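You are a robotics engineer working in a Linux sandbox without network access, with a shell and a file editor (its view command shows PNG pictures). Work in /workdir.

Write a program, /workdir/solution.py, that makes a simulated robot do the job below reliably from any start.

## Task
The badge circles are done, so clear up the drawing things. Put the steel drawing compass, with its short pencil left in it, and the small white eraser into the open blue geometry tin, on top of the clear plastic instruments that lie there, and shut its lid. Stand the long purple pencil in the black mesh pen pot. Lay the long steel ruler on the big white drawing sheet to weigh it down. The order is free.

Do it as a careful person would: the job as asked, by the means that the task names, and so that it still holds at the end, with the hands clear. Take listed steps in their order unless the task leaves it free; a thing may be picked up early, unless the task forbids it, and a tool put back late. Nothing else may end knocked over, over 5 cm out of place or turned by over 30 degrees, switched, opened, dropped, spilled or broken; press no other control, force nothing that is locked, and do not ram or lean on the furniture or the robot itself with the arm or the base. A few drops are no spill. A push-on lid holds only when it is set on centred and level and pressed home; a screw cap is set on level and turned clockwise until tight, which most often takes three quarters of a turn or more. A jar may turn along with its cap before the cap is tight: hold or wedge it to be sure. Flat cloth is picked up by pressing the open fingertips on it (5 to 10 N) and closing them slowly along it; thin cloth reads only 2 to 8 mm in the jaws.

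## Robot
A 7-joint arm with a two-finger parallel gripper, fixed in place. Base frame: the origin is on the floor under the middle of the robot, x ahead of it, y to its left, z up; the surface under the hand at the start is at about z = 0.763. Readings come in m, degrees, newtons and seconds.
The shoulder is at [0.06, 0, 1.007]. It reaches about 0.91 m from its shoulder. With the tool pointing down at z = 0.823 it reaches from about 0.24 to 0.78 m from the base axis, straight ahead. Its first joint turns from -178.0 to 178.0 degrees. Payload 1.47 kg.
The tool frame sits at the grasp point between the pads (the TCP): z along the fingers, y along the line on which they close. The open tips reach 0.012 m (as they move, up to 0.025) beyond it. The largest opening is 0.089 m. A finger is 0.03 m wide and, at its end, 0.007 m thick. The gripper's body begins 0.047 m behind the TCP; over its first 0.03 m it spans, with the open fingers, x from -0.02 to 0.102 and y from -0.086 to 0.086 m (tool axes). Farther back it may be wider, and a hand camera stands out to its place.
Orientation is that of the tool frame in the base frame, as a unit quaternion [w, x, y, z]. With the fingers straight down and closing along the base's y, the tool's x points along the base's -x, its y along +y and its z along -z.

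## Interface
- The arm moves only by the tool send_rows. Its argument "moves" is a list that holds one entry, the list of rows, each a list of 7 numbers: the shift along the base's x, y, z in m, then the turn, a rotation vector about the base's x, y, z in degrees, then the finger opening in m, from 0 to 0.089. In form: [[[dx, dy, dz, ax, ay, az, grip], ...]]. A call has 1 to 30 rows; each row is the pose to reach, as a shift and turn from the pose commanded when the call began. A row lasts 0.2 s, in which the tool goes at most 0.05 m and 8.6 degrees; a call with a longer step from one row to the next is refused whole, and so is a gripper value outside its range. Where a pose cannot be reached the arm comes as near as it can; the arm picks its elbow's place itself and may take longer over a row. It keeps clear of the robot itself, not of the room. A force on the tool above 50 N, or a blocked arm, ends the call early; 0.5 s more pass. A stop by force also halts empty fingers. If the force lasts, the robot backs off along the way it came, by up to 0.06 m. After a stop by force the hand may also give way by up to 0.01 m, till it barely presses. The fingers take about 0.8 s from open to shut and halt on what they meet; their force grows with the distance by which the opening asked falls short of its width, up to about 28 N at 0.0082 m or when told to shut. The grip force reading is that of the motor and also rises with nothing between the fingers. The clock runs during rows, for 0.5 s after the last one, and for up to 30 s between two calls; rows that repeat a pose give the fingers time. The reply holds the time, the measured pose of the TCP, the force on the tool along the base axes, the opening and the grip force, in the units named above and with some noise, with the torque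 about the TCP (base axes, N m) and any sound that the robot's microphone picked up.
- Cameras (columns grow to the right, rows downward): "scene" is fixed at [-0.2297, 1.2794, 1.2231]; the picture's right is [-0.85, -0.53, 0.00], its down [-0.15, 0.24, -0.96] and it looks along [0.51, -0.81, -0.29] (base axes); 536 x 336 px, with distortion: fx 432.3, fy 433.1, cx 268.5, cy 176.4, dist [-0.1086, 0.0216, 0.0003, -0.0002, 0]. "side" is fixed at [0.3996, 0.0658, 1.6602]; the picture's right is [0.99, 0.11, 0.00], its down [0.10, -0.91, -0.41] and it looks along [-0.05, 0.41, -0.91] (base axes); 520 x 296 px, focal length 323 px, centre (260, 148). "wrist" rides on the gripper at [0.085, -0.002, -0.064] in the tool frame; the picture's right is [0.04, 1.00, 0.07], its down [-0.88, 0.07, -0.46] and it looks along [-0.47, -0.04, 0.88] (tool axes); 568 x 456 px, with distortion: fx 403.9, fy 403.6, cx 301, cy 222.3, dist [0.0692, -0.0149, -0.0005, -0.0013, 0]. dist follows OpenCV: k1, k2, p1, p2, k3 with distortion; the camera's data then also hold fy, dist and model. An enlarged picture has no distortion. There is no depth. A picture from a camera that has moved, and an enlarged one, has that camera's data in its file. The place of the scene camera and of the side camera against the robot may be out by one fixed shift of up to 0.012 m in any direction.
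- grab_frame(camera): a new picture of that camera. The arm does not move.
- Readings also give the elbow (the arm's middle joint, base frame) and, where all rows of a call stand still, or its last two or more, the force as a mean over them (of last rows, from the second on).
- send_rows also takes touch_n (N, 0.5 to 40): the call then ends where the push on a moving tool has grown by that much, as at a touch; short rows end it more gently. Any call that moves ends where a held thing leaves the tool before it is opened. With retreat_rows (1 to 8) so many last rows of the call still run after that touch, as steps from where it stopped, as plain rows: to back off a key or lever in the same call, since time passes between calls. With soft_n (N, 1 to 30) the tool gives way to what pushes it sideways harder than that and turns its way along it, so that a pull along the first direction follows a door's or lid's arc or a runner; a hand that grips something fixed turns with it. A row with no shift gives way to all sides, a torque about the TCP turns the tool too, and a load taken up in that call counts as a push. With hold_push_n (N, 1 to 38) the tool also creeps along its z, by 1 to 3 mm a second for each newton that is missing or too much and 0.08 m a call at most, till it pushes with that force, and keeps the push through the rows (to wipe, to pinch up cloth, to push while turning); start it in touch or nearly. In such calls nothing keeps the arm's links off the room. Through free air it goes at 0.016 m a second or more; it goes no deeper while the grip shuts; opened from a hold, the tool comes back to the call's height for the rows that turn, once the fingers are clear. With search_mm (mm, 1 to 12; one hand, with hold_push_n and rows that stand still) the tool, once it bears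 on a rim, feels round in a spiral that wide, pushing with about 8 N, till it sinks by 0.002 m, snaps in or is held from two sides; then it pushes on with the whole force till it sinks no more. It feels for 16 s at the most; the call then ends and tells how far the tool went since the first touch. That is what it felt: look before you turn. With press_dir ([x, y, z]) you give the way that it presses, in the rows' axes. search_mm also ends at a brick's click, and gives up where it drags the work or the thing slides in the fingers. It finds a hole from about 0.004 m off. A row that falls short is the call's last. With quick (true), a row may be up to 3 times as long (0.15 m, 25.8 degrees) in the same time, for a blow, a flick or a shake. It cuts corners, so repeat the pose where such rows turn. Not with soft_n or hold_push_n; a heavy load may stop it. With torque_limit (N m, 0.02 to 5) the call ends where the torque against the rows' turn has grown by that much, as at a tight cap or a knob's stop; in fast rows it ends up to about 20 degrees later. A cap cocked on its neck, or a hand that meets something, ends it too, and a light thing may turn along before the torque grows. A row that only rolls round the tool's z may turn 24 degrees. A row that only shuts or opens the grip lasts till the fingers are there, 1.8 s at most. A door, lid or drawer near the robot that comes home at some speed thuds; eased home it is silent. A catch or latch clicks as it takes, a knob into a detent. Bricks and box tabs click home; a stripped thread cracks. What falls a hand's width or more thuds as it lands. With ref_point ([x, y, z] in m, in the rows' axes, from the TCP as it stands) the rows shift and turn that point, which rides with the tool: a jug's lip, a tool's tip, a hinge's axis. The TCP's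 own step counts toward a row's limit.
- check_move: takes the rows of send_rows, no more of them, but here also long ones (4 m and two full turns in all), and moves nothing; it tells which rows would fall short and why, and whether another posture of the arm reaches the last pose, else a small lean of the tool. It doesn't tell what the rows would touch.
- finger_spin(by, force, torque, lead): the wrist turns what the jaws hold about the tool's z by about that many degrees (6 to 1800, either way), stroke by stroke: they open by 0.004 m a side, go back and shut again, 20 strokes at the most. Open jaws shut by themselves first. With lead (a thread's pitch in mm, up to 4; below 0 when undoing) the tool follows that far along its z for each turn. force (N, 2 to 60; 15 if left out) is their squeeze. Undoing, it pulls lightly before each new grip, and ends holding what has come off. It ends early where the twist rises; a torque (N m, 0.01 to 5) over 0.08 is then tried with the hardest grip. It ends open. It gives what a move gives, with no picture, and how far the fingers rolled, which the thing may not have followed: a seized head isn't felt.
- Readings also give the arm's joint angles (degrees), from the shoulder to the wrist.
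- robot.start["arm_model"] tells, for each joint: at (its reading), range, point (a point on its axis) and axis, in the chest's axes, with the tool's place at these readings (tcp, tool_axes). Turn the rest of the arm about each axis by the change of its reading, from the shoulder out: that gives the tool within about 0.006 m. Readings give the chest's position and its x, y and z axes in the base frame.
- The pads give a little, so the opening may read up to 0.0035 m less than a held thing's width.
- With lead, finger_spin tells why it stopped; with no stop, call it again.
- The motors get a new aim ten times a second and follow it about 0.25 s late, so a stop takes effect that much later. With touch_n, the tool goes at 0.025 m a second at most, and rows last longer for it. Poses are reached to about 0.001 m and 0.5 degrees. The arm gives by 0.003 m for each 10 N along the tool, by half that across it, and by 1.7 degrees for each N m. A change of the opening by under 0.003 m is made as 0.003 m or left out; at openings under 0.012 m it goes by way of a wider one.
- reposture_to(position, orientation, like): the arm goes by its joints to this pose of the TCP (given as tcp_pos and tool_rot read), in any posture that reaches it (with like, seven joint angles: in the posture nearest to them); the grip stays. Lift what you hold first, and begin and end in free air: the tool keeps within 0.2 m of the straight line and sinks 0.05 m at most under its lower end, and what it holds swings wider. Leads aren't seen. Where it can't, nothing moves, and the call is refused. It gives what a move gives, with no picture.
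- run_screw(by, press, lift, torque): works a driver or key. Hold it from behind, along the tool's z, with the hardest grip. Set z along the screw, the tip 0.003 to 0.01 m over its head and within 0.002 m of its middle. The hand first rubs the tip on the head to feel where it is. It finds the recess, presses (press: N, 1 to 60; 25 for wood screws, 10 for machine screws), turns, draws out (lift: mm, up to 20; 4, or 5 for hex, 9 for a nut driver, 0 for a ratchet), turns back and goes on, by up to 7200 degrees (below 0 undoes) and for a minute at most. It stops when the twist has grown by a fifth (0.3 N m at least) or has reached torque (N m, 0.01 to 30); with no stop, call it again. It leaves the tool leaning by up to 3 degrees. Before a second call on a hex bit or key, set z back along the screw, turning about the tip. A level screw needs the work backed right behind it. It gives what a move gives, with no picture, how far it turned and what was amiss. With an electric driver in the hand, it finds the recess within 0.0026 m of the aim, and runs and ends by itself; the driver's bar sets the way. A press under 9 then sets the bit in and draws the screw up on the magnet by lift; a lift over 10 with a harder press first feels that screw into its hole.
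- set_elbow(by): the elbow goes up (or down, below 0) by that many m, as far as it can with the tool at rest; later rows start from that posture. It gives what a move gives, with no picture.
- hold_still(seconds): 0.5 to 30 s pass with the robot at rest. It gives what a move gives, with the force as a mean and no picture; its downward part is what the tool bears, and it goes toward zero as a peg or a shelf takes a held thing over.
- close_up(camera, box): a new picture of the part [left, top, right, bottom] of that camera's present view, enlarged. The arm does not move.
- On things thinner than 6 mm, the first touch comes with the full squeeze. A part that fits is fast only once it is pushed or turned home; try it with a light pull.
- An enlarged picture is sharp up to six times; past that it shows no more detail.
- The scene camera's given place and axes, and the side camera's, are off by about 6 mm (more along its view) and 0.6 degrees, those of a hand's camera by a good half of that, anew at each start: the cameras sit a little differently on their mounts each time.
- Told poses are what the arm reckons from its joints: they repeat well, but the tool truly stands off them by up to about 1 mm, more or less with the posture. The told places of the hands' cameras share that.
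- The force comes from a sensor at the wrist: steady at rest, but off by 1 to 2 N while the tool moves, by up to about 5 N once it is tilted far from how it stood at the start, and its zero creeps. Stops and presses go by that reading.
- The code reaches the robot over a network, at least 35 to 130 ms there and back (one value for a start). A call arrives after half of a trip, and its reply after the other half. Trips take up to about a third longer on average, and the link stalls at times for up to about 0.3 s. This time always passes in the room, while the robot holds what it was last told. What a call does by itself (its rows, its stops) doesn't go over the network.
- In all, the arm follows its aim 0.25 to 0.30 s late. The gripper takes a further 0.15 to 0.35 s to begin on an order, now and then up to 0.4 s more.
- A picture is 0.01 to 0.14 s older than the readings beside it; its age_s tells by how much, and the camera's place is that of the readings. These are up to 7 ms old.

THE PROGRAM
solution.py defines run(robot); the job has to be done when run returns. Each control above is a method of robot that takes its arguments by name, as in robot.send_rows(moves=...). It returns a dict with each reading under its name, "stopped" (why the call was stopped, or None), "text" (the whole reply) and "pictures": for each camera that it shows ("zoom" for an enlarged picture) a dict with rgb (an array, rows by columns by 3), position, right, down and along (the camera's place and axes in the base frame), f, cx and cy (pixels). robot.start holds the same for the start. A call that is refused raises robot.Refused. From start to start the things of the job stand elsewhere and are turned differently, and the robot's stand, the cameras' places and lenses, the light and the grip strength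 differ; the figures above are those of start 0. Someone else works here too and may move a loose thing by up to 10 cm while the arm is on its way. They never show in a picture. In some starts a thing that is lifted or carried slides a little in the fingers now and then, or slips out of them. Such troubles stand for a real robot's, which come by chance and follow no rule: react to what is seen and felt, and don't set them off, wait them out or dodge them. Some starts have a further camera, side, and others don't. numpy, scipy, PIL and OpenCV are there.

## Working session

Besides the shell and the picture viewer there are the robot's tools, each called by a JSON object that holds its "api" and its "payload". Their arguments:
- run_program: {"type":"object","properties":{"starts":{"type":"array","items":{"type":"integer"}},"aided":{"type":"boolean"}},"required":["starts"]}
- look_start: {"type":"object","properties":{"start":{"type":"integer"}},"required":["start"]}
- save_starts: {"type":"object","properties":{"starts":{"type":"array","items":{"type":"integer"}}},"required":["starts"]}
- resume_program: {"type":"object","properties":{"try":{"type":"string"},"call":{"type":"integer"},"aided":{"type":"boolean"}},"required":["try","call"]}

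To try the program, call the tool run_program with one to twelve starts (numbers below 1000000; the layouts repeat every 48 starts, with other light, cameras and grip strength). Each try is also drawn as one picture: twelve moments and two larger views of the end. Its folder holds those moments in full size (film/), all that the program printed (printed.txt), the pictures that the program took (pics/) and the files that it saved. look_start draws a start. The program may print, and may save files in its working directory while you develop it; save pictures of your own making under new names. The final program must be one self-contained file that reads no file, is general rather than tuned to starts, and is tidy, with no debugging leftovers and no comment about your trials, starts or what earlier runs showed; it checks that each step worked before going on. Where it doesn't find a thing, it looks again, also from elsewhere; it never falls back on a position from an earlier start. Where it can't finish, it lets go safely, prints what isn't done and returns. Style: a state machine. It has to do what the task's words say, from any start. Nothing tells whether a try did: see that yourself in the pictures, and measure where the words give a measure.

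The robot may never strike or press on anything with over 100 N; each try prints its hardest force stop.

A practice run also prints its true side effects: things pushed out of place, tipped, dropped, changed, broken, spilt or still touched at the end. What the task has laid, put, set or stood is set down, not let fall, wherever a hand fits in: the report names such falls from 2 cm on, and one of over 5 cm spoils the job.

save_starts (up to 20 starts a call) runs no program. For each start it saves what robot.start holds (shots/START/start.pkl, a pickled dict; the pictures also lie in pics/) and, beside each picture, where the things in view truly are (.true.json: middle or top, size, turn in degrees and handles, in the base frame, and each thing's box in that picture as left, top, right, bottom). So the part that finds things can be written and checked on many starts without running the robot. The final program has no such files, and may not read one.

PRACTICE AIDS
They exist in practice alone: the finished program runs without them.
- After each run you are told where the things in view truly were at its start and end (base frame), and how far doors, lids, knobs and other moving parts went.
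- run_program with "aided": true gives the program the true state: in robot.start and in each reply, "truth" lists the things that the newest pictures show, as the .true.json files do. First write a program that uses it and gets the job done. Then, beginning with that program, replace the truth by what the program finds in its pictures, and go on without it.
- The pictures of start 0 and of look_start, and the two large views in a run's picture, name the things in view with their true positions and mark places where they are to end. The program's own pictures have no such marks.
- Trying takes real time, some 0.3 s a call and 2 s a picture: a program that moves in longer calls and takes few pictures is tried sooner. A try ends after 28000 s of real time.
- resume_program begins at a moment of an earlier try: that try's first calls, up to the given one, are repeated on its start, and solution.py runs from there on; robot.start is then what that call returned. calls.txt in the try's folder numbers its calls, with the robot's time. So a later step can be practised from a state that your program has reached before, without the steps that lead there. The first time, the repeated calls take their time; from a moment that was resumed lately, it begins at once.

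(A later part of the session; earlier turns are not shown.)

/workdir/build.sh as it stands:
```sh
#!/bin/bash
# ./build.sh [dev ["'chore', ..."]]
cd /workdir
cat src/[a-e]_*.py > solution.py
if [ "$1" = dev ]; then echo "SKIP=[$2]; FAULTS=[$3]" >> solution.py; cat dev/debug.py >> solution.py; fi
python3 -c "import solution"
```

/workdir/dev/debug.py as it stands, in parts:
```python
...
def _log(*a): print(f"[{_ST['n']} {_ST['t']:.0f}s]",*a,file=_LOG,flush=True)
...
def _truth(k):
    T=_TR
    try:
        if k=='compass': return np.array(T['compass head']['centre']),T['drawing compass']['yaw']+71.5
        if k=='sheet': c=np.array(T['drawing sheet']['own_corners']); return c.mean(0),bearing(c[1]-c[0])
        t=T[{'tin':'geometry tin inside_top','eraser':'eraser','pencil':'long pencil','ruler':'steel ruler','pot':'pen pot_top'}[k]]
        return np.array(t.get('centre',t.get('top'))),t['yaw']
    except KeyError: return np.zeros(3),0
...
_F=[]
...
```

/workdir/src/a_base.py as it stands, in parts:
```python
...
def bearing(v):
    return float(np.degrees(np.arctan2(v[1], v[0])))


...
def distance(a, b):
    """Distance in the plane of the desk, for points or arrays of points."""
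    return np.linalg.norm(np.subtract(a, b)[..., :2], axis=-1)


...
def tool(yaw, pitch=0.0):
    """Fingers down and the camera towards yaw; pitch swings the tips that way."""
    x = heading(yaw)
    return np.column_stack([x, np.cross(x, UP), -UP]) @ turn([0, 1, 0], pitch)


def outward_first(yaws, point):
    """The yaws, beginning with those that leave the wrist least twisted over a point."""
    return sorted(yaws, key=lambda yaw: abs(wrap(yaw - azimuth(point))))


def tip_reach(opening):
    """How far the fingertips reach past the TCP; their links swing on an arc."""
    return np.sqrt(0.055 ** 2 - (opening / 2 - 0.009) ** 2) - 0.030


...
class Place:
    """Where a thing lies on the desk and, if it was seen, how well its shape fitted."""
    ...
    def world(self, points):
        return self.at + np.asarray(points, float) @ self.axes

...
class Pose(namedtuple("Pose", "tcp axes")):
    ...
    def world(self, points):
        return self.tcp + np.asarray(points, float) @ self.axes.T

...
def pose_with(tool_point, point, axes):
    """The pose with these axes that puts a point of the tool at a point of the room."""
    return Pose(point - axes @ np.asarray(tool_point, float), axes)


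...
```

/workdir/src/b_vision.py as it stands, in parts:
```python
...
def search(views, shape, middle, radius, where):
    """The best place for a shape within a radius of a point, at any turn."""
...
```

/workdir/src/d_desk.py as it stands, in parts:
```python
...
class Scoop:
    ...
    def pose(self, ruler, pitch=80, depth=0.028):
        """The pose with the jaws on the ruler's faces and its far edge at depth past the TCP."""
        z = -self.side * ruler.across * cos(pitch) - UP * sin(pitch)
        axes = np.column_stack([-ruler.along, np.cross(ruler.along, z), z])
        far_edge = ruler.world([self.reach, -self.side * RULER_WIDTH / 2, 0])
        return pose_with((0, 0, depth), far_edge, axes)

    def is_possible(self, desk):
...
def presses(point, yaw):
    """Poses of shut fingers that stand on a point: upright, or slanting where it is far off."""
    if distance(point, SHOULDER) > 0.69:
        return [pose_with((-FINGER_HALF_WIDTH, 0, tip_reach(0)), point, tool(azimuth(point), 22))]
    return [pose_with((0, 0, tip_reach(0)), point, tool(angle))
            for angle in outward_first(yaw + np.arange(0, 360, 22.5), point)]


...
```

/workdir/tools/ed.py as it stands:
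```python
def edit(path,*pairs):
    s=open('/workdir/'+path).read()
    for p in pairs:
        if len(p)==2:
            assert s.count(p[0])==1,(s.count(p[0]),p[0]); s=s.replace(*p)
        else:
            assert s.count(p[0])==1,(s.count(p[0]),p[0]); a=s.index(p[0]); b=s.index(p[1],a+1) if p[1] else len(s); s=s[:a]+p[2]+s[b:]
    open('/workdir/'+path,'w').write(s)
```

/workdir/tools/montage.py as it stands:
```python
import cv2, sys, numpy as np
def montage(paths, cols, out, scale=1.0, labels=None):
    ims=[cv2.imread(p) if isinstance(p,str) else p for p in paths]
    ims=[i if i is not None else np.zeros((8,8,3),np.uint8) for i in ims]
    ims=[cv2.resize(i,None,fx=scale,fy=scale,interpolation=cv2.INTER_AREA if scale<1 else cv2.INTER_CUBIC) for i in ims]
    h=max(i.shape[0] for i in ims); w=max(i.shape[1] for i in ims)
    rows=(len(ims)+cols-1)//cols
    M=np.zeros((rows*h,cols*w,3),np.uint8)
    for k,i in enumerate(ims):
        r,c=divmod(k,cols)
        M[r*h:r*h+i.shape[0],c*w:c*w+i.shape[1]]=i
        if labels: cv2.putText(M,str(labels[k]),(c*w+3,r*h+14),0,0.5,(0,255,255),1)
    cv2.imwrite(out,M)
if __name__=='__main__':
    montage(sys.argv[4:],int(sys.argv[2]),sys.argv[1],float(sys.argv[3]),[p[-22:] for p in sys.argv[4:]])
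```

```bash
cd /workdir && cat > /tmp/e.py <<'E'
import sys; sys.path.insert(0,'tools')
from ed import edit
edit('src/d_desk.py',('''    return [pose_with((0, 0, tip_reach(0)), point, tool(angle))
            for angle in outward_first(yaw + np.arange(0, 360, 22.5), point)]
''','''    yaws = [yaw + angle for angle in np.arange(0, 360, 22.5) if angle % 180]
    return [pose_with((0, 0, tip_reach(0)), point, tool(yaw)) for yaw in outward_first(yaws, point)]
'''))
edit('dev/debug.py',('''    return p
def _shift''','''    if k=='ruler' and 'along ruler' in _F:
        _F.remove('along ruler'); d=_RNG.choice([-1,1])*_RNG.uniform(0.03,0.08); _log('PRINT FAULT along',d); p=s.places[k]=Place(p.world([d,0,0]),p.yaw,p.shape,p.score)
    return p
_mis=lengthwise_misfit
def lengthwise_misfit(v,r,e):
    m=_mis(v,r,e); a=_ST['job'].arm.pose.axes; _log(' misfit',round(m*1000),'known off',round(distance(r.at,_truth('ruler')[0])*1000),'tilt',round(np.degrees(np.arccos(min(1,-a[2,2])))),'yaw to ruler',round((bearing(a[:,0])-r.yaw)%180)); return m
def _shift'''))
E
python3 /tmp/e.py; ./build.sh dev
```

```text
(no output)
```

{"api": "run_program", "payload": {"starts": [198,199,210,211,212,213], "aided": true}}

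```text
start 198: the program ran to its end; ended at 422 s after 234 calls; force stops 0; side effects: none; picture: runs/042_start198/film.png
truly, at the start (base frame, m): drawing compass middle [0.492, 0.483, 0.766], turned -25.0 degrees; geometry tin inside top [0.457, 0.272, 0.763], turned 144.0 degrees; eraser middle [0.588, 0.393, 0.767], turned -117.0 degrees; geometry tin lid middle [0.427, 0.23, 0.83], turned to 97.3 degrees (shut 0.0, open 115.0); long pencil middle [0.25, 0.395, 0.764], turned 120.0 degrees; pen pot top [0.06, 0.511, 0.765], turned -38.0 degrees; steel ruler middle [0.203, 0.346, 0.761], turned -42.0 degrees; drawing sheet middle [0.332, 0.667, 0.761], its own corners [[0.151, 0.689, 0.761], [0.371, 0.49, 0.761], [0.512, 0.645, 0.761], [0.293, 0.845, 0.761]], 100% lying open; pen pot middle [0.06, 0.511, 0.81], turned -38.0 degrees; left table drawer middle [0.219, 0.524, 0.666], slid to 0.0 (shut 0.0, open 0.3)
truly, at the end (base frame, m): drawing compass middle [0.444, 0.28, 0.769], turned -107.0 degrees; geometry tin inside top [0.458, 0.273, 0.763], turned 144.0 degrees; eraser middle [0.511, 0.238, 0.77], turned -126.0 degrees; geometry tin lid middle [0.46, 0.275, 0.783], turned to -0.0 degrees (shut 0.0, open 115.0); long pencil middle [0.049, 0.516, 0.832], turned -20.0 degrees; pen pot top [0.06, 0.511, 0.765], turned -38.0 degrees; steel ruler middle [0.347, 0.67, 0.761], turned -69.0 degrees; drawing sheet middle [0.333, 0.667, 0.761], its own corners [[0.152, 0.688, 0.761], [0.373, 0.49, 0.761], [0.513, 0.646, 0.761], [0.292, 0.844, 0.761]], 100% lying open; pen pot middle [0.06, 0.511, 0.81], turned -38.0 degrees
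truly, parts that move: geometry tin lid turns from 0 (shut) to 115 (open) degrees: 97.3 at the start, -0 to 110.4 on the way, -0 at the end; left table drawer slides from 0 (shut) to 300 (open) mm: 0 at the start, 0 to 0 on the way, 0 at the end; right table drawer slides from 0 (shut) to 300 (open) mm: 0 at the start, 0 to 0 on the way, 0 at the end; compass head turns from 0 (shut) to 48 (open) degrees: 11.8 at the start, 11.8 to 11.8 on the way, 11.8 at the end; compass needle leg turns from 6 (shut) to 90 (open) degrees: 23.6 at the start, 23.6 to 23.6 on the way, 23.6 at the end; compass clamp nut turns from 0 (shut) to 180 (open) degrees: 0 at the start, 0 to 0 on the way, 0 at the end

start 199: the program ran to its end; ended at 406 s after 232 calls; force stops 0; side effects: none; picture: runs/042_start199/film.png
truly, at the start (base frame, m): drawing compass middle [0.497, 0.504, 0.757], turned -39.0 degrees; geometry tin inside top [0.431, 0.297, 0.754], turned -172.0 degrees; eraser middle [0.642, 0.352, 0.758], turned 90.0 degrees; geometry tin lid middle [0.437, 0.25, 0.822], turned to 90.6 degrees (shut 0.0, open 115.0); long pencil middle [0.287, 0.434, 0.755], turned 94.0 degrees; pen pot top [0.012, 0.611, 0.756], turned -69.0 degrees; steel ruler middle [0.33, 0.196, 0.752], turned 139.0 degrees; drawing sheet middle [0.32, 0.665, 0.752], its own corners [[0.139, 0.681, 0.752], [0.365, 0.489, 0.752], [0.501, 0.649, 0.752], [0.275, 0.841, 0.752]], 100% lying open; pen pot middle [0.012, 0.611, 0.801], turned -69.0 degrees; left table drawer middle [0.212, 0.518, 0.657], slid to 0.0 (shut 0.0, open 0.3); paper offcut middle [0.07, 0.804, 0.752], its own corners [[0.031, 0.801, 0.752], [0.104, 0.783, 0.752], [0.109, 0.807, 0.752], [0.037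, 0.825, 0.752]], 100% lying open; set square middle [0.378, 0.289, 0.755], turned -172.0 degrees
truly, at the end (base frame, m): drawing compass middle [0.416, 0.294, 0.761], turned -65.0 degrees; geometry tin inside top [0.432, 0.299, 0.754], turned -172.0 degrees; eraser middle [0.494, 0.309, 0.761], turned 98.0 degrees; geometry tin lid middle [0.432, 0.302, 0.775], turned to -0.0 degrees (shut 0.0, open 115.0); long pencil middle [0.0, 0.613, 0.823], turned -11.0 degrees; pen pot top [0.012, 0.611, 0.756], turned -69.0 degrees; steel ruler middle [0.323, 0.678, 0.753], turned 167.0 degrees; drawing sheet middle [0.32, 0.665, 0.752], its own corners [[0.139, 0.68, 0.752], [0.366, 0.489, 0.752], [0.501, 0.649, 0.752], [0.274, 0.841, 0.752]], 100% lying open; pen pot middle [0.012, 0.611, 0.801], turned -69.0 degrees
truly, parts that move: geometry tin lid turns from 0 (shut) to 115 (open) degrees: 90.6 at the start, -0 to 109.9 on the way, -0 at the end; left table drawer slides from 0 (shut) to 300 (open) mm: 0 at the start, 0 to 0 on the way, 0 at the end; compass head turns from 0 (shut) to 48 (open) degrees: 11.8 at the start, 11.8 to 11.8 on the way, 11.8 at the end; compass needle leg turns from 6 (shut) to 90 (open) degrees: 23.6 at the start, 23.6 to 23.6 on the way, 23.6 at the end; compass clamp nut turns from 0 (shut) to 180 (open) degrees: 0 at the start, 0 to 0 on the way, 0 at the end

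start 210: the program ran to its end; ended at 1659 s after 950 calls; force stops 0; side effects: geometry tin was pushed out of place; white sheet was pushed out of place; picture: runs/042_start210/film.png
truly, at the start (base frame, m): drawing compass middle [0.628, 0.428, 0.766], turned -64.0 degrees; geometry tin inside top [0.582, 0.252, 0.762], turned 93.0 degrees; eraser middle [0.809, 0.265, 0.766], turned -22.0 degrees; geometry tin lid middle [0.527, 0.249, 0.83], turned to 100.0 degrees (shut 0.0, open 115.0); long pencil middle [0.464, 0.375, 0.764], turned 41.0 degrees; pen pot top [0.283, 0.523, 0.764], turned 130.0 degrees; steel ruler middle [0.433, 0.173, 0.761], turned 122.0 degrees; drawing sheet middle [0.487, 0.641, 0.761], its own corners [[0.312, 0.692, 0.761], [0.496, 0.459, 0.761], [0.661, 0.589, 0.761], [0.477, 0.822, 0.761]], 100% lying open; pen pot middle [0.283, 0.523, 0.809], turned 130.0 degrees; left table drawer middle [0.352, 0.518, 0.666], slid to 0.0 (shut 0.0, open 0.3)
truly, at the end (base frame, m): drawing compass middle [0.629, 0.445, 0.766], turned -88.0 degrees; geometry tin inside top [0.421, 0.569, 0.762], turned 81.0 degrees; eraser middle [0.809, 0.265, 0.766], turned -22.0 degrees; geometry tin lid middle [0.355, 0.58, 0.825], turned to 115.0 degrees (shut 0.0, open 115.0); long pencil middle [0.276, 0.534, 0.831], turned -46.0 degrees; pen pot top [0.283, 0.523, 0.764], turned 130.0 degrees; steel ruler middle [0.367, 0.226, 0.761], turned -179.0 degrees; drawing sheet middle [0.473, 0.808, 0.761], its own corners [[0.394, 0.972, 0.761], [0.345, 0.679, 0.761], [0.552, 0.644, 0.761], [0.601, 0.937, 0.761]], 100% lying open; pen pot middle [0.283, 0.523, 0.809], turned 130.0 degrees; protractor middle [0.416,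 0.528, 0.763], turned 83.0 degrees; compass head middle [0.596, 0.467, 0.766], turned to 11.8 degrees (shut 0.0, open 48.0); short pencil middle [0.641, 0.432, 0.766], turned -12.0 degrees; geometry tin middle [0.421, 0.569, 0.771], turned 81.0 degrees
truly, parts that move: geometry tin lid turns from 0 (shut) to 115 (open) degrees: 100 at the start, 63.8 to 115 on the way, 115 at the end; left table drawer slides from 0 (shut) to 300 (open) mm: 0 at the start, 0 to 0 on the way, 0 at the end; compass head turns from 0 (shut) to 48 (open) degrees: 11.8 at the start, 11.8 to 11.8 on the way, 11.8 at the end; compass needle leg turns from 6 (shut) to 90 (open) degrees: 23.6 at the start, 23.6 to 23.6 on the way, 23.6 at the end; compass clamp nut turns from 0 (shut) to 180 (open) degrees: 0 at the start, 0 to 0 on the way, 0 at the end; right table drawer slides from 0 (shut) to 300 (open) mm: 0 at the start, 0 to 0 on the way, 0 at the end
[35 make_room] compass: a pose is out of reach
[41 make_room] compass: a pose is out of reach
[47 make_room] compass: a pose is out of reach
[54 make_room] compass: a pose is out of reach
[61 make_room] compass: a pose is out of reach
[68 make_room] compass: a pose is out of reach
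[75 make_room] compass: a pose is out of reach
[82 make_room] compass: a pose is out of reach
[88 make_room] compass: a pose is out of reach
[95 make_room] compass: a pose is out of reach
[101 make_room] compass: a pose is out of reach
[107 make_room] compass: a pose is out of reach
[114 make_room] compass: a pose is out of reach
[120 make_room] compass: a pose is out of reach
[127 make_room] compass: a pose is out of reach
[133 make_room] compass: a pose is out of reach
[140 make_room] eraser: a pose is out of reach
[147 make_room] eraser: a pose is out of reach
[153 make_room] eraser: a pose is out of reach
[159 make_room] eraser: a pose is out of reach
[166 make_room] eraser: a pose is out of reach
[172 make_room] eraser: a pose is out of reach
[179 make_room] eraser: a pose is out of reach
[185 make_room] eraser: a pose is out of reach
[191 make_room] eraser: a pose is out of reach
[197 make_room] eraser: a pose is out of reach
[204 make_room] eraser: a pose is out of reach
[211 make_room] eraser: a pose is out of reach
[217 make_room] eraser: a pose is out of reach
[225 make_room] eraser: a pose is out of reach
[233 make_room] eraser: a pose is out of reach
[241 make_room] eraser: a pose is out of reach
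[332 lay_ruler] ruler: the hand cannot reach the sheet
[553 lay_ruler] ruler: the sheet is no longer where it was
[571 lay_ruler] ruler: the hand cannot reach the sheet
[651 lay_ruler] ruler: the hand cannot reach the sheet
[732 lay_ruler] ruler: the hand cannot reach the sheet
[811 lay_ruler] ruler: the hand cannot reach the sheet
[897 lay_ruler] ruler: the hand cannot reach the sheet
[950 withdraw] Not done: the compass is not in the tin.
[950 withdraw] Not done: the eraser is not in the tin.
[950 withdraw] Not done: the tin's lid is not shut.
[950 withdraw] Not done: the ruler is not on the drawing sheet.

start 211: the program ran to its end; ended at 918 s after 578 calls; force stops 0; side effects: none; picture: runs/042_start211/film.png
truly, at the start (base frame, m): drawing compass middle [0.567, 0.472, 0.774], turned -46.0 degrees; geometry tin inside top [0.526, 0.259, 0.77], turned 139.0 degrees; eraser middle [0.767, 0.332, 0.775], turned 115.0 degrees; geometry tin lid middle [0.487, 0.215, 0.837], turned to 105.1 degrees (shut 0.0, open 115.0); long pencil middle [0.358, 0.42, 0.772], turned -58.0 degrees; pen pot top [0.257, 0.528, 0.773], turned 29.0 degrees; steel ruler middle [0.208, 0.43, 0.769], turned 145.0 degrees; drawing sheet middle [0.42, 0.673, 0.769], its own corners [[0.242, 0.712, 0.769], [0.443, 0.493, 0.769], [0.597, 0.635, 0.769], [0.397, 0.854, 0.769]], 100% lying open; geometry tin middle [0.526, 0.259, 0.78], turned 139.0 degrees; set square middle [0.485, 0.294, 0.771], turned 139.0 degrees; protractor middle [0.555, 0.234, 0.771], turned 141.0 degrees; compass head middle [0.527, 0.466, 0.774], turned to 11.8 degrees (shut 0.0, open 48.0); short pencil middle [0.585, 0.471, 0.774], turned 29.0 degrees; compass needle leg middle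 [0.558, 0.491, 0.772], turned to 23.6 degrees (shut 6.0, open 90.0); compass clamp nut middle [0.603, 0.471, 0.774], turned to 0.0 degrees (shut 0.0, open 180.0); pen pot middle [0.257, 0.528, 0.818], turned 29.0 degrees
truly, at the end (base frame, m): drawing compass middle [0.513, 0.269, 0.777], turned -113.0 degrees; geometry tin inside top [0.526, 0.26, 0.77], turned 139.0 degrees; eraser middle [0.576, 0.22, 0.778], turned 49.0 degrees; geometry tin lid middle [0.528, 0.262, 0.791], turned to -0.0 degrees (shut 0.0, open 115.0); long pencil middle [0.245, 0.536, 0.842], turned 142.0 degrees; pen pot top [0.257, 0.528, 0.773], turned 29.0 degrees; steel ruler middle [0.181, 0.413, 0.769], turned 143.0 degrees; drawing sheet middle [0.42, 0.673, 0.769], its own corners [[0.242, 0.712, 0.769], [0.443, 0.493, 0.769], [0.597, 0.635, 0.769], [0.397, 0.854, 0.769]], 100% lying open; pen pot middle [0.257, 0.528, 0.818], turned 29.0 degrees
truly, parts that move: geometry tin lid turns from 0 (shut) to 115 (open) degrees: 105.1 at the start, -0 to 110.4 on the way, -0 at the end; compass head turns from 0 (shut) to 48 (open) degrees: 11.8 at the start, 11.8 to 11.8 on the way, 11.8 at the end; compass needle leg turns from 6 (shut) to 90 (open) degrees: 23.6 at the start, 23.6 to 23.6 on the way, 23.6 at the end; compass clamp nut turns from 0 (shut) to 180 (open) degrees: 0 at the start, 0 to 0 on the way, 0 at the end; right table drawer slides from 0 (shut) to 300 (open) mm: 0 at the start, 0 to 0 on the way, 0 at the end; stapler arm turns from 0 (shut) to 6 (open) degrees: -0 at the start, -0 to -0 on the way, -0 at the end; glue stick knob turns from 0 (shut) to 180 (open) degrees: -0 at the start, -0 to -0 on the way, -0 at the end; left table drawer slides from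 0 (shut) to 300 (open) mm: 0 at the start, 0 to 0 on the way, 0 at the end
[212 slide_ruler] ruler: the hand cannot lead it to the edge
[238 slide_ruler] ruler: the hand cannot lead it to the edge
[264 slide_ruler] ruler: the hand cannot lead it to the edge
[290 slide_ruler] ruler: the hand cannot lead it to the edge
[316 slide_ruler] ruler: the hand cannot lead it to the edge
[342 slide_ruler] ruler: the hand cannot lead it to the edge
[368 slide_ruler] ruler: the hand cannot lead it to the edge
[394 slide_ruler] ruler: the hand cannot lead it to the edge
[420 slide_ruler] ruler: the hand cannot lead it to the edge
[446 slide_ruler] ruler: the hand cannot lead it to the edge
[472 slide_ruler] ruler: the hand cannot lead it to the edge
[498 slide_ruler] ruler: the hand cannot lead it to the edge
[524 slide_ruler] ruler: the hand cannot lead it to the edge
[550 slide_ruler] ruler: the hand cannot lead it to the edge
[576 slide_ruler] ruler: the hand cannot lead it to the edge
[578 withdraw] Not done: the ruler is not on the drawing sheet.

start 212: the program ran to its end; ended at 426 s after 240 calls; force stops 0; side effects: none; picture: runs/042_start212/film.png
truly, at the start (base frame, m): drawing compass middle [0.58, 0.4, 0.774], turned -62.0 degrees; geometry tin inside top [0.531, 0.182, 0.77], turned 137.0 degrees; eraser middle [0.777, 0.293, 0.774], turned 173.0 degrees; geometry tin lid middle [0.493, 0.142, 0.838], turned to 100.0 degrees (shut 0.0, open 115.0); long pencil middle [0.422, 0.338, 0.772], turned 26.0 degrees; pen pot top [0.226, 0.397, 0.772], turned -42.0 degrees; steel ruler middle [0.415, 0.151, 0.769], turned 143.0 degrees; drawing sheet middle [0.435, 0.609, 0.769], its own corners [[0.259, 0.653, 0.769], [0.453, 0.428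, 0.769], [0.612, 0.565, 0.769], [0.418, 0.79, 0.769]], 100% lying open; geometry tin middle [0.531, 0.182, 0.779], turned 137.0 degrees; protractor middle [0.56, 0.155, 0.771], turned 139.0 degrees; set square middle [0.493, 0.219, 0.771], turned 137.0 degrees
truly, at the end (base frame, m): drawing compass middle [0.519, 0.194, 0.777], turned -115.0 degrees; geometry tin inside top [0.532, 0.183, 0.77], turned 137.0 degrees; eraser middle [0.578, 0.14, 0.778], turned -134.0 degrees; geometry tin lid middle [0.534, 0.185, 0.791], turned to -0.0 degrees (shut 0.0, open 115.0); long pencil middle [0.218, 0.406, 0.839], turned -42.0 degrees; pen pot top [0.226, 0.397, 0.772], turned -42.0 degrees; steel ruler middle [0.437, 0.621, 0.769], turned 157.0 degrees; drawing sheet middle [0.435, 0.609, 0.769], its own corners [[0.259, 0.652, 0.769], [0.453, 0.428, 0.769], [0.612, 0.565, 0.769], [0.418, 0.79, 0.769]], 100% lying open; pen pot middle [0.226, 0.397, 0.817], turned -42.0 degrees
truly, parts that move: geometry tin lid turns from 0 (shut) to 115 (open) degrees: 100 at the start, -0 to 110.5 on the way, -0 at the end; compass head turns from 0 (shut) to 48 (open) degrees: 11.8 at the start, 11.8 to 11.8 on the way, 11.8 at the end; compass needle leg turns from 6 (shut) to 90 (open) degrees: 23.6 at the start, 23.6 to 23.6 on the way, 23.6 at the end; compass clamp nut turns from 0 (shut) to 180 (open) degrees: 0 at the start, 0 to 0 on the way, 0 at the end; glue stick knob turns from 0 (shut) to 180 (open) degrees: -0 at the start, -0 to -0 on the way, -0 at the end; stapler arm turns from 0 (shut) to 6 (open) degrees: -0 at the start, -0 to -0 on the way, -0 at the end

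start 213: the program ran to its end; ended at 438 s after 250 calls; force stops 0; side effects: none; picture: runs/042_start213/film.png
truly, at the start (base frame, m): drawing compass middle [0.53, 0.429, 0.773], turned -63.0 degrees; geometry tin inside top [0.492, 0.199, 0.769], turned 154.0 degrees; eraser middle [0.634, 0.322, 0.773], turned 176.0 degrees; geometry tin lid middle [0.468, 0.15, 0.837], turned to 100.0 degrees (shut 0.0, open 115.0); long pencil middle [0.335, 0.329, 0.771], turned -102.0 degrees; pen pot top [0.063, 0.554, 0.771], turned 85.0 degrees; steel ruler middle [0.233, 0.254, 0.768], turned -47.0 degrees; drawing sheet middle [0.367, 0.61, 0.768], its own corners [[0.189, 0.646, 0.768], [0.393, 0.43, 0.768], [0.545, 0.575, 0.768], [0.341, 0.79, 0.768]], 100% lying open; geometry tin middle [0.492, 0.199, 0.778], turned 154.0 degrees; set square middle [0.445, 0.223, 0.77], turned 154.0 degrees; protractor middle [0.527, 0.182, 0.77], turned 156.0 degrees
truly, at the end (base frame, m): drawing compass middle [0.477, 0.206, 0.776], turned -98.0 degrees; geometry tin inside top [0.493, 0.2, 0.769], turned 153.0 degrees; eraser middle [0.55, 0.174, 0.777], turned -117.0 degrees; geometry tin lid middle [0.494, 0.202, 0.79], turned to -0.0 degrees (shut 0.0, open 115.0); long pencil middle [0.051, 0.562, 0.841], turned 162.0 degrees; pen pot top [0.063, 0.554, 0.771], turned 85.0 degrees; steel ruler middle [0.382, 0.615, 0.768], turned -75.0 degrees; drawing sheet middle [0.368, 0.61, 0.768], its own corners [[0.189, 0.644, 0.768], [0.396, 0.43, 0.768], [0.547, 0.576, 0.768], [0.34, 0.79, 0.768]], 100% lying open; pen pot middle [0.063, 0.554, 0.816], turned 85.0 degrees
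truly, parts that move: geometry tin lid turns from 0 (shut) to 115 (open) degrees: 100 at the start, -0 to 109.7 on the way, -0 at the end; compass head turns from 0 (shut) to 48 (open) degrees: 11.8 at the start, 11.8 to 11.8 on the way, 11.8 at the end; compass clamp nut turns from 0 (shut) to 180 (open) degrees: 0 at the start, 0 to 0 on the way, 0 at the end; compass needle leg turns from 6 (shut) to 90 (open) degrees: 23.6 at the start, 23.6 to 23.6 on the way, 23.6 at the end; glue stick knob turns from 0 (shut) to 180 (open) degrees: -0 at the start, -0 to -0 on the way, -0 at the end
```

```bash
cd /workdir; awk '/STATE make_room/{f=1} f' runs/042_start210/log.txt | head -50 | cut -c1-230; grep -h 'misfit' runs/042_*/log.txt
```

```text
[31 69s] STATE make_room compass
[32 80s]    . send_rows 28  [0.4442, 0.6121, 1.0151] w 0.0888 f [0.3, -0.3, 0.9]   q [62, 24, -4, 98, 5, 15, -3]  
[33 81s]    . send_rows 2  [0.4445, 0.6119, 1.015] w 0.0888 f [0.2, -0.3, 1.0]   q [62, 24, -4, 98, 5, 15, -3]  
[34 81s]  seek make_room tin at [0.4996 0.7077] yaw 128 err 463.1mm 35d score 0.53 seen 1.00
[34 81s]  lid 96 100.0
[35 85s]    . send_rows 10  [0.4707, 0.6613, 0.9676] w 0.04 f [0.1, -0.5, 1.0]   q [60, 62, -6, 28, 6, 71, 10]  
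[35 85s] PRINT compass: a pose is out of reach
[35 85s] STATE recover compass
[36 86s]    . send_rows 1  [0.4706, 0.6613, 0.9678] w 0.04 f [0.1, -0.4, 0.4]   q [60, 62, -6, 28, 6, 71, 10]  
[36 86s] STATE withdraw compass
[37 87s]    . send_rows 3  [0.4698, 0.6602, 0.9727] w 0.04 f [0.2, 0.0, 0.4]   q [60, 62, -6, 28, 6, 71, 10]  
[37 87s] STATE choose compass
[37 87s] STATE make_room compass
[38 90s]    . send_rows 7  [0.4528, 0.6086, 1.0152] w 0.0883 f [0.1, -0.2, 0.7]   q [60, 24, -4, 98, 5, 13, -4]  
[39 91s]    . send_rows 2  [0.4527, 0.6087, 1.0153] w 0.0883 f [0.2, 0.0, 0.9]   q [60, 24, -4, 98, 5, 13, -4]  
[40 91s]  seek make_room tin at [0.5    0.7077] yaw 128 err 463.0mm 35d score 0.53 seen 1.00
[40 91s]  lid 96 100.0
[41 95s]    . send_rows 10  [0.4747, 0.6602, 0.9678] w 0.04 f [0.0, -0.3, 0.5]   q [59, 62, -6, 27, 5, 71, 10]  
[41 95s] PRINT compass: a pose is out of reach
[41 95s] STATE recover compass
[42 96s]    . send_rows 1  [0.4745, 0.6602, 0.968] w 0.04 f [-0.2, -0.2, 0.4]   q [59, 62, -6, 27, 5, 71, 10]  
[42 96s] STATE withdraw compass
[43 97s]    . send_rows 3  [0.4738, 0.6589, 0.9744] w 0.04 f [0.0, -0.6, 0.7]   q [59, 64, -5, 23, 5, 74, 10]  
[43 97s] STATE choose compass
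[43 97s] STATE make_room compass
[44 100s]    . send_rows 7  [0.4533, 0.6084, 1.0156] w 0.0883 f [0.2, 0.1, 0.6]   q [60, 24, -3, 98, 4, 14, -3]  
[45 101s]    . send_rows 2  [0.4535, 0.6085, 1.0154] w 0.0883 f [0.4, 0.0, 0.7]   q [60, 24, -3, 98, 4, 14, -3]  
[46 101s]  seek make_room tin at [0.5003 0.7073] yaw 128 err 462.6mm 35d score 0.53 seen 1.00
[46 101s]  lid 96 100.0
[47 105s]    . send_rows 10  [0.4745, 0.6586, 0.9685] w 0.0397 f [0.1, -0.2, 0.4]   q [59, 66, -5, 20, 5, 75, 10]  
[47 105s] PRINT compass: a pose is out of reach
[47 105s] STATE recover compass
[48 107s]    . send_rows 1  [0.4744, 0.6588, 0.9671] w 0.0392 f [-0.1, -0.2, 0.4]   q [59, 67, -5, 20, 5, 75, 10]  
[48 107s] STATE withdraw compass
[49 108s]    . send_rows 3  [0.4742, 0.6588, 0.9715] w 0.0392 f [0.1, 0.1, 0.5]   q [59, 65, -5, 22, 5, 74, 10]  
[50 109s]    . reposture_to 0  [0.474, 0.6588, 0.9718] w 0.0392 f [-0.1, -0.2, 0.6]   q [59, 65, -5, 22, 5, 74, 10]  
[50 109s] STATE choose compass
[50 109s] STATE make_room compass
[51 112s]    . send_rows 7  [0.4533, 0.6082, 1.0147] w 0.0888 f [0.2, -0.2, 0.8]   q [60, 24, -3, 98, 3, 14, -2]  
[52 113s]    . send_rows 2  [0.4535, 0.6083, 1.0146] w 0.0888 f [0.2, -0.2, 0.6]   q [60, 24, -3, 98, 3, 14, -2]  
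[53 113s]  seek make_room tin at [0.5005 0.7075] yaw 128 err 462.7mm 35d score 0.53 seen 1.00
[53 113s]  lid 96 100.0
[54 118s]    . send_rows 10  [0.4753, 0.6593, 0.9674] w 0.04 f [0.2, 0.1, 0.6]   q [59, 67, -4, 19, 4, 75, 11]  
[54 118s] PRINT compass: a pose is out of reach
[54 118s] STATE recover compass
[55 120s]    . send_rows 1  [0.4754, 0.6595, 0.967] w 0.04 f [0.3, -0.1, 0.7]   q [58, 67, -4, 18, 4, 75, 11]  
[55 120s] STATE withdraw compass
[56 121s]    . send_rows 3  [0.4748, 0.6582, 0.9734] w 0.04 f [-0.2, -0.4, 0.6]   q [59, 66, -4, 20, 4, 75, 11]  
[57 122s]    . reposture_to 0  [0.4749, 0.6581, 0.9734] w 0.04 f [0.3, -0.1, 0.5]   q [58, 62, -3, 26, 2, 72, 11]  
[57 122s] STATE choose compass
[185 336s]  misfit 1 known off 1 tilt 25 yaw to ruler 111
[179 317s]  misfit 0 known off 1 tilt 25 yaw to ruler 69
[308 532s]  misfit 0 known off 1 tilt 25 yaw to ruler 90
[377 665s]  misfit 0 known off 1 tilt 0 yaw to ruler 22
[423 748s]  misfit 1 known off 1 tilt 25 yaw to ruler 48
[468 830s]  misfit 0 known off 1 tilt 25 yaw to ruler 69
[515 912s]  misfit 0 known off 1 tilt 25 yaw to ruler 70
[617 1082s]  misfit 0 known off 1 tilt 25 yaw to ruler 90
[699 1222s]  misfit 0 known off 1 tilt 25 yaw to ruler 48
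[776 1357s]  misfit 0 known off 1 tilt 25 yaw to ruler 24
[856 1498s]  misfit 0 known off 1 tilt 25 yaw to ruler 24
[942 1637s]  misfit 0 known off 1 tilt 25 yaw to ruler 25
[181 332s]  misfit 0 known off 0 tilt 25 yaw to ruler 25
[190 336s]  misfit 0 known off 1 tilt 25 yaw to ruler 69
[199 345s]  misfit 0 known off 2 tilt 25 yaw to ruler 111
```

View /workdir/runs/042_start210/film.png

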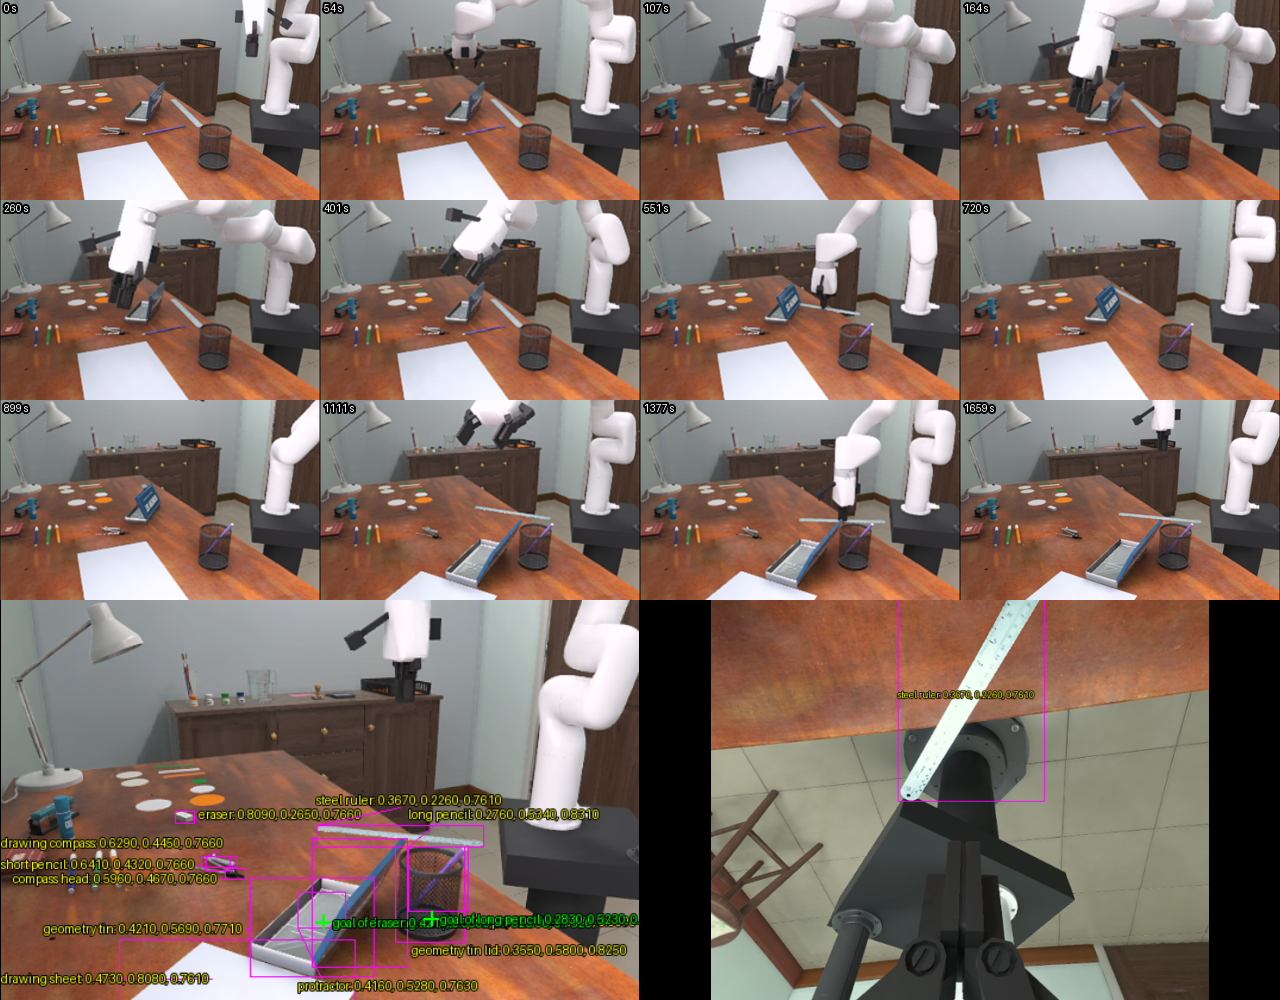

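```bash
cd /workdir && grep -v '   \. ' runs/042_start210/log.txt | head -12 | cut -c1-230; python3 tools/rv.py 042_start210 | cut -c1-600; python3 tools/rv.py 042_start210 34 34:blue 13 16 16:blue 16:not_wood
```

```text
[0 0s] STATE choose None
[0 0s] STATE survey survey
[22 36s]  overview sheet at [0.4875 0.6383] yaw 128 err 2.4mm -0d score 0.73 seen 0.93
[22 36s]  overview tin at [0.4881 0.7093] yaw 128 err 466.9mm 35d score 0.42 seen 0.90
[22 36s]  lid 111 100.0
[22 36s]  overview pot at [0.2866 0.52  ] yaw 1 err 4.7mm 0d score 0.42 seen 1.00
[31 69s]  survey z 0.7599 0.761 [-3.5722  0.3169 -0.5401] [-0.0002  0.1544 -0.4096] [0.9691 1.0281 1.0028] edge 0.39600000000000024 39.78347668363141
[31 69s] STATE tick_off survey
[31 69s] STATE choose survey
[31 69s] STATE make_room compass
[34 81s]  seek make_room tin at [0.4996 0.7077] yaw 128 err 463.1mm 35d score 0.53 seen 1.00
[34 81s]  lid 96 100.0
[(5, 'survey', None), (9, 'survey', None), (12, 'survey', None), (15, 'survey', None), (19, 'survey', None), (22, 'survey', None), (25, 'survey', None), (28, 'survey', None), (34, 'make_room', 'locate tin'), (40, 'make_room', 'locate tin'), (46, 'make_room', 'locate tin'), (53, 'make_room', 'locate tin'), (60, 'make_room', 'locate tin'), (67, 'make_room', 'locate tin'), (74, 'make_room', 'locate tin'), (81, 'make_room', 'locate tin'), (87, 'make_room', 'locate tin'), (94, 'make_room', 'locate tin'), (100, 'make_room', 'locate tin'), (106, 'make_room', 'locate tin'), (113, 'make_room', 'locate 
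```

View /workdir/tmp/m.png

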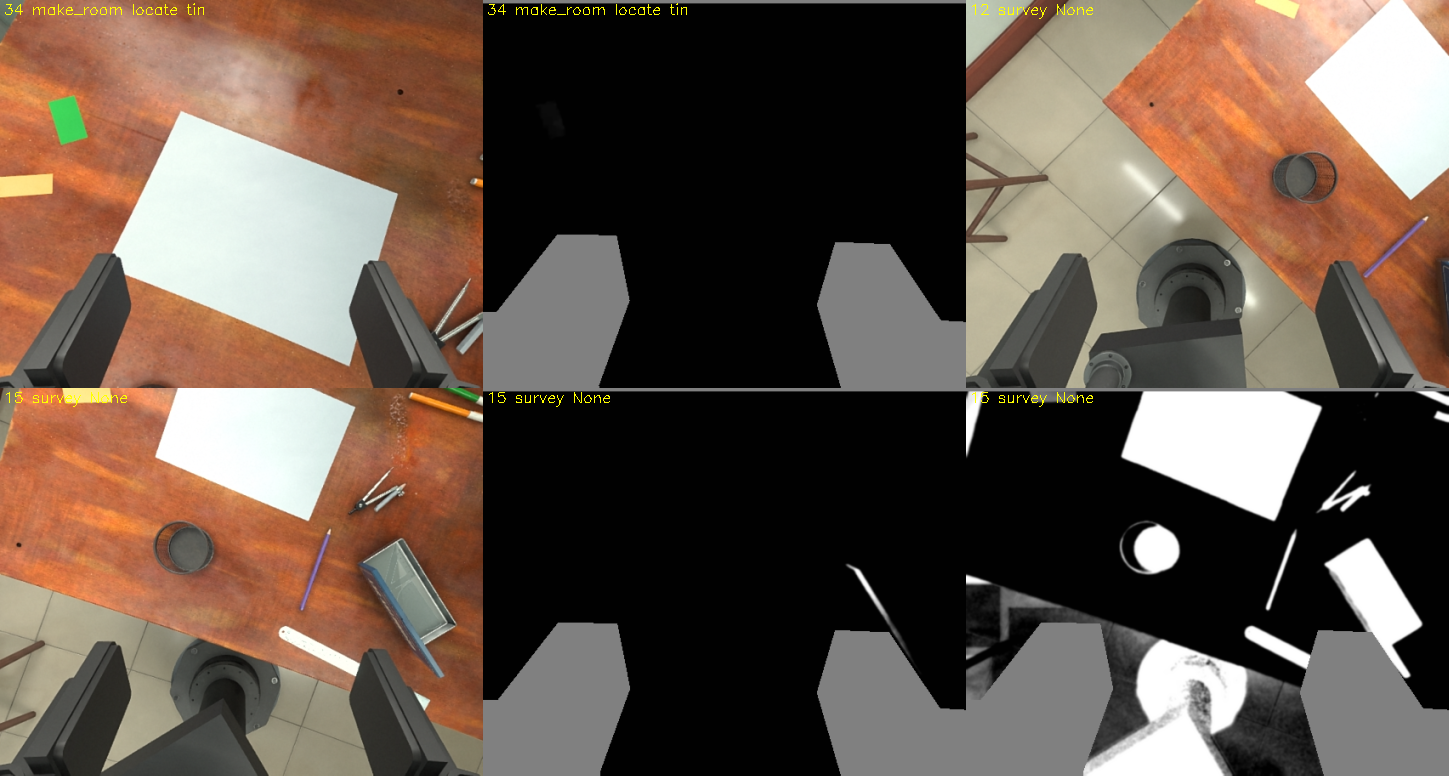

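```bash
cd /workdir && cat > tools/scores.py <<'E'
import glob,re,sys,collections
S=collections.defaultdict(list)
for f in sorted(glob.glob('/workdir/runs/*/log.txt')):
    r=f.split('/')[-2]
    if r[:3]<sys.argv[1]: continue
    for l in open(f):
        m=re.search(r'\[(\d+) .*?(overview|seek \w+) (\w+) at .* err ([\d.]+)mm \S+ score ([-\d.]+) seen ([\d.]+)',l)
        if m: S[(m.group(3),m.group(2),float(m.group(4))<20)].append((float(m.group(5)),r[:3]+'_'+r[9:]+':'+m.group(1)))
for k in sorted(S):
    xs=sorted(S[k],reverse=not k[2]); seen=set(); ys=[]
    for s,n in xs:
        if n.split(':')[0] not in seen: seen.add(n.split(':')[0]); ys.append(f'{s}@{n}')
    print(*k,len(xs),'med',xs[len(xs)//2][0],*ys[:6])
E
python3 tools/scores.py 026; cat tools/ev.py
```

```text
compass overview True 89 med 0.58 0.52@026_97:36 0.52@041_202:43 0.54@026_99:27 0.54@041_198:42 0.55@026_98:26 0.55@031_144:36
compass seek look_in_tin False 89 med 0.3 0.33@031_151:33 0.32@041_208:34 0.32@041_206:44 0.32@035_164:36 0.32@035_159:27 0.32@031_145:27
compass seek look_in_tin True 178 med 0.68 0.38@026_97:62 0.43@040_193:70 0.46@026_104:52 0.47@027_118:59 0.48@035_165:62 0.49@026_102:52
eraser overview False 80 med 0.49 0.57@036_171:74
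eraser overview True 88 med 0.76 0.63@042_212:75 0.65@026_97:67 0.66@035_160:67 0.68@026_99:56 0.68@041_202:74 0.69@035_161:62
eraser seek look_in_tin False 341 med 0.51 0.58@036_171:888 0.42@026_99:56 0.4@041_209:71 0.36@035_166:63 0.36@035_163:63 0.36@031_154:67
eraser seek look_in_tin True 181 med 0.9 0.39@031_155:63 0.39@041_203:70 0.4@026_107:63 0.41@036_173:67 0.61@026_104:83 0.64@040_194:99
pencil overview False 161 med 0.27 0.82@035_159:316 0.76@030_131:163 0.73@035_166:179 0.28@035_167:697
pencil overview True 101 med 0.77 0.53@035_162:716 0.62@042_213:124 0.66@035_164:440 0.67@027_110:206 0.67@027_117:207 0.67@036_173:116
pencil seek pick_pencil False 477 med 0.11 0.27@035_167:749 0.15@035_159:991
pencil seek pick_pencil True 105 med 0.91 0.18@035_167:193 0.69@035_162:719 0.85@027_110:209 0.87@027_117:210 0.87@031_155:225 0.87@040_167:128
pot overview True 104 med 0.51 0.36@030_129:13 0.36@036_179:13 0.36@040_197:21 0.37@040_192:22 0.38@026_105:14 0.38@027_113:14
pot seek look_in_pot True 236 med 0.72 0.48@040_192:151 0.52@026_96:240 0.59@040_159:146 0.6@031_144:1222 0.6@034_144:219 0.61@026_98:224
ruler overview False 60 med 0.24 0.25@041_198:482
ruler overview True 105 med 0.78 0.46@030_126:42 0.52@035_164:122 0.52@036_178:160 0.55@034_144:26 0.58@030_130:45 0.59@036_174:144
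ruler seek look_at_sheet True 12 med 0.85 0.76@030_130:90 0.81@030_125:213 0.82@030_128:84 0.83@030_122:90 0.83@030_126:82 0.84@030_121:86
ruler seek size_up_ruler False 232 med 0.27 0.72@035_159:279 0.54@031_149:219 0.38@041_198:936 0.25@035_161:241
ruler seek size_up_ruler True 430 med 0.84 0.41@040_196:229 0.5@035_165:199 0.54@040_159:282 0.57@036_172:282 0.58@031_144:224 0.59@034_144:29
sheet overview False 47 med 0.34 0.37@031_144:940
sheet overview True 211 med 0.82 0.23@036_169:315 0.38@031_144:1173 0.5@030_127:14 0.51@036_179:13 0.52@041_209:157 0.55@041_200:21
sheet seek aim_anew False 4 med 0.03 0.43@042_210:558 0.2@036_169:303
sheet seek aim_anew True 6 med 0.8 0.73@036_169:319 0.76@041_199:213 0.77@042_210:564 0.8@036_170:542
sheet seek look_at_sheet False 128 med 0.46 0.54@031_144:986 0.32@036_169:248 0.23@035_159:264
sheet seek look_at_sheet True 586 med 0.92 0.35@031_144:530 0.49@035_159:267 0.81@042_210:627 0.82@036_169:268 0.85@036_170:510 0.87@035_156:177
tin overview False 2 med 0.32 0.42@042_210:22 0.32@036_171:16
tin overview True 102 med 0.65 0.4@026_107:14 0.48@030_120:13 0.48@036_179:13 0.49@027_119:14 0.5@035_162:14 0.51@034_144:14
tin seek look_at_lid True 134 med 0.87 0.62@035_161:111 0.64@036_175:116 0.74@041_209:127 0.75@031_148:111 0.75@040_171:121 0.78@031_152:107
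tin seek make_room False 32 med 0.53 0.53@042_210:94
tin seek make_room True 441 med 0.9 0.66@041_209:34 0.68@036_171:34 0.7@040_193:35 0.71@040_171:36 0.73@036_175:27 0.75@036_168:27
tin seek shut_lid True 88 med 0.82 0.52@030_125:102 0.57@030_127:40 0.63@027_113:103 0.64@027_119:114 0.67@030_120:37 0.69@026_102:102
"""true and false scores of every thing, in the overview and from close by: ev.py 'runs pattern' [variant.py]"""
import sys,os; os.environ['OMP_NUM_THREADS']='1'; os.environ['OPENBLAS_NUM_THREADS']='1'
sys.path.insert(0,'/workdir/tools')
import rv
from rv import *
cv2.setNumThreads(1)
from multiprocessing import Pool
NAMES=sys.argv[2].split(',') if len(sys.argv)>2 else list(THINGS)
far=lambda b,t:distance(b.at,t.at)>0.08 and not (b.shape in(RULER,PENCIL) and abs(t.local(b.at)[1])<0.01)
def one(r):
    V=load_run(r); out=[]; O=V[0]['O']
    if V[0]['tag']!='survey': return out
    ov=[mk(v) for v in V[:4]]; O.white=np.ones(3,np.float32)
    D=Desk(None); D.optics=O; D.overview=ov; D.edge=desk_edge(ov,O.desk_z); sh=D.spot_in_overview('sheet'); O.white=paper_colour(ov,sh)
    if distance(sh.at,tr(V[3],'sheet').at)>0.02: print(r,'sheet off',distance(sh.at,tr(V[3],'sheet').at),O.white)
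    for k in NAMES:
        try: t=tr(V[3],k)
        except KeyError: continue
        sh=THINGS[k].shapes
        a=best_of(search(ov,s,t.at,0.01,D.holds) for s in sh); b=D.spot_in_overview(k,avoid=t.at)
        out.append((k,'over',r,0,a.score,b.score*far(b,t),distance(a.at,t.at)))
        for v in V[:60]:
            if v['sub']=='locate '+k and v['p'][2]<O.desk_z+0.41:
                t=tr(v,k); W=mk(v); px=W.project(t.at)
                if abs(px[0]-290)>110 or abs(px[1]-200)>110: continue
                a=best_of(search([W],s,t.at,0.012,D.holds) for s in sh); b=best_of(search([W],s,t.at,0.2,lambda g:distance(g,t.at)>0.1) for s in sh)
                out.append((k,'near',r,v['n'],a.score,b.score*far(b,t),distance(a.at,t.at)))
    return out
if __name__=='__main__':
    rs={r.split('_')[1]:r for p in sys.argv[1].split() for r in runs(p)}
    R=[x for o in Pool(int(os.environ.get('NP',4))).map(one,list(rs.values()),1) for x in o]
    nm=lambda x:x[2].split('start')[1]+(f':{x[3]}' if x[3] else '')
    for k in NAMES:
        for kind in ('over','near'):
            X=[x for x in R if x[0]==k and x[1]==kind]
            if not X: continue
            lo=sorted(X,key=lambda x:x[4])[:3]; hi=sorted(X,key=lambda x:-x[5])[:2]; m=min(X,key=lambda x:x[4]-x[5]); e=max(X,key=lambda x:x[6])
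            print(f"{k:7} {kind} n{len(X)} med {np.median([x[4] for x in X]):.2f} low",*[f"{x[4]:.2f}({nm(x)})" for x in lo],'false',*[f"{x[5]:.2f}({nm(x)})" for x in hi],f"margin {m[4]-m[5]:.2f}({nm(m)}) err {e[6]*1000:.1f}({nm(e)})")
```

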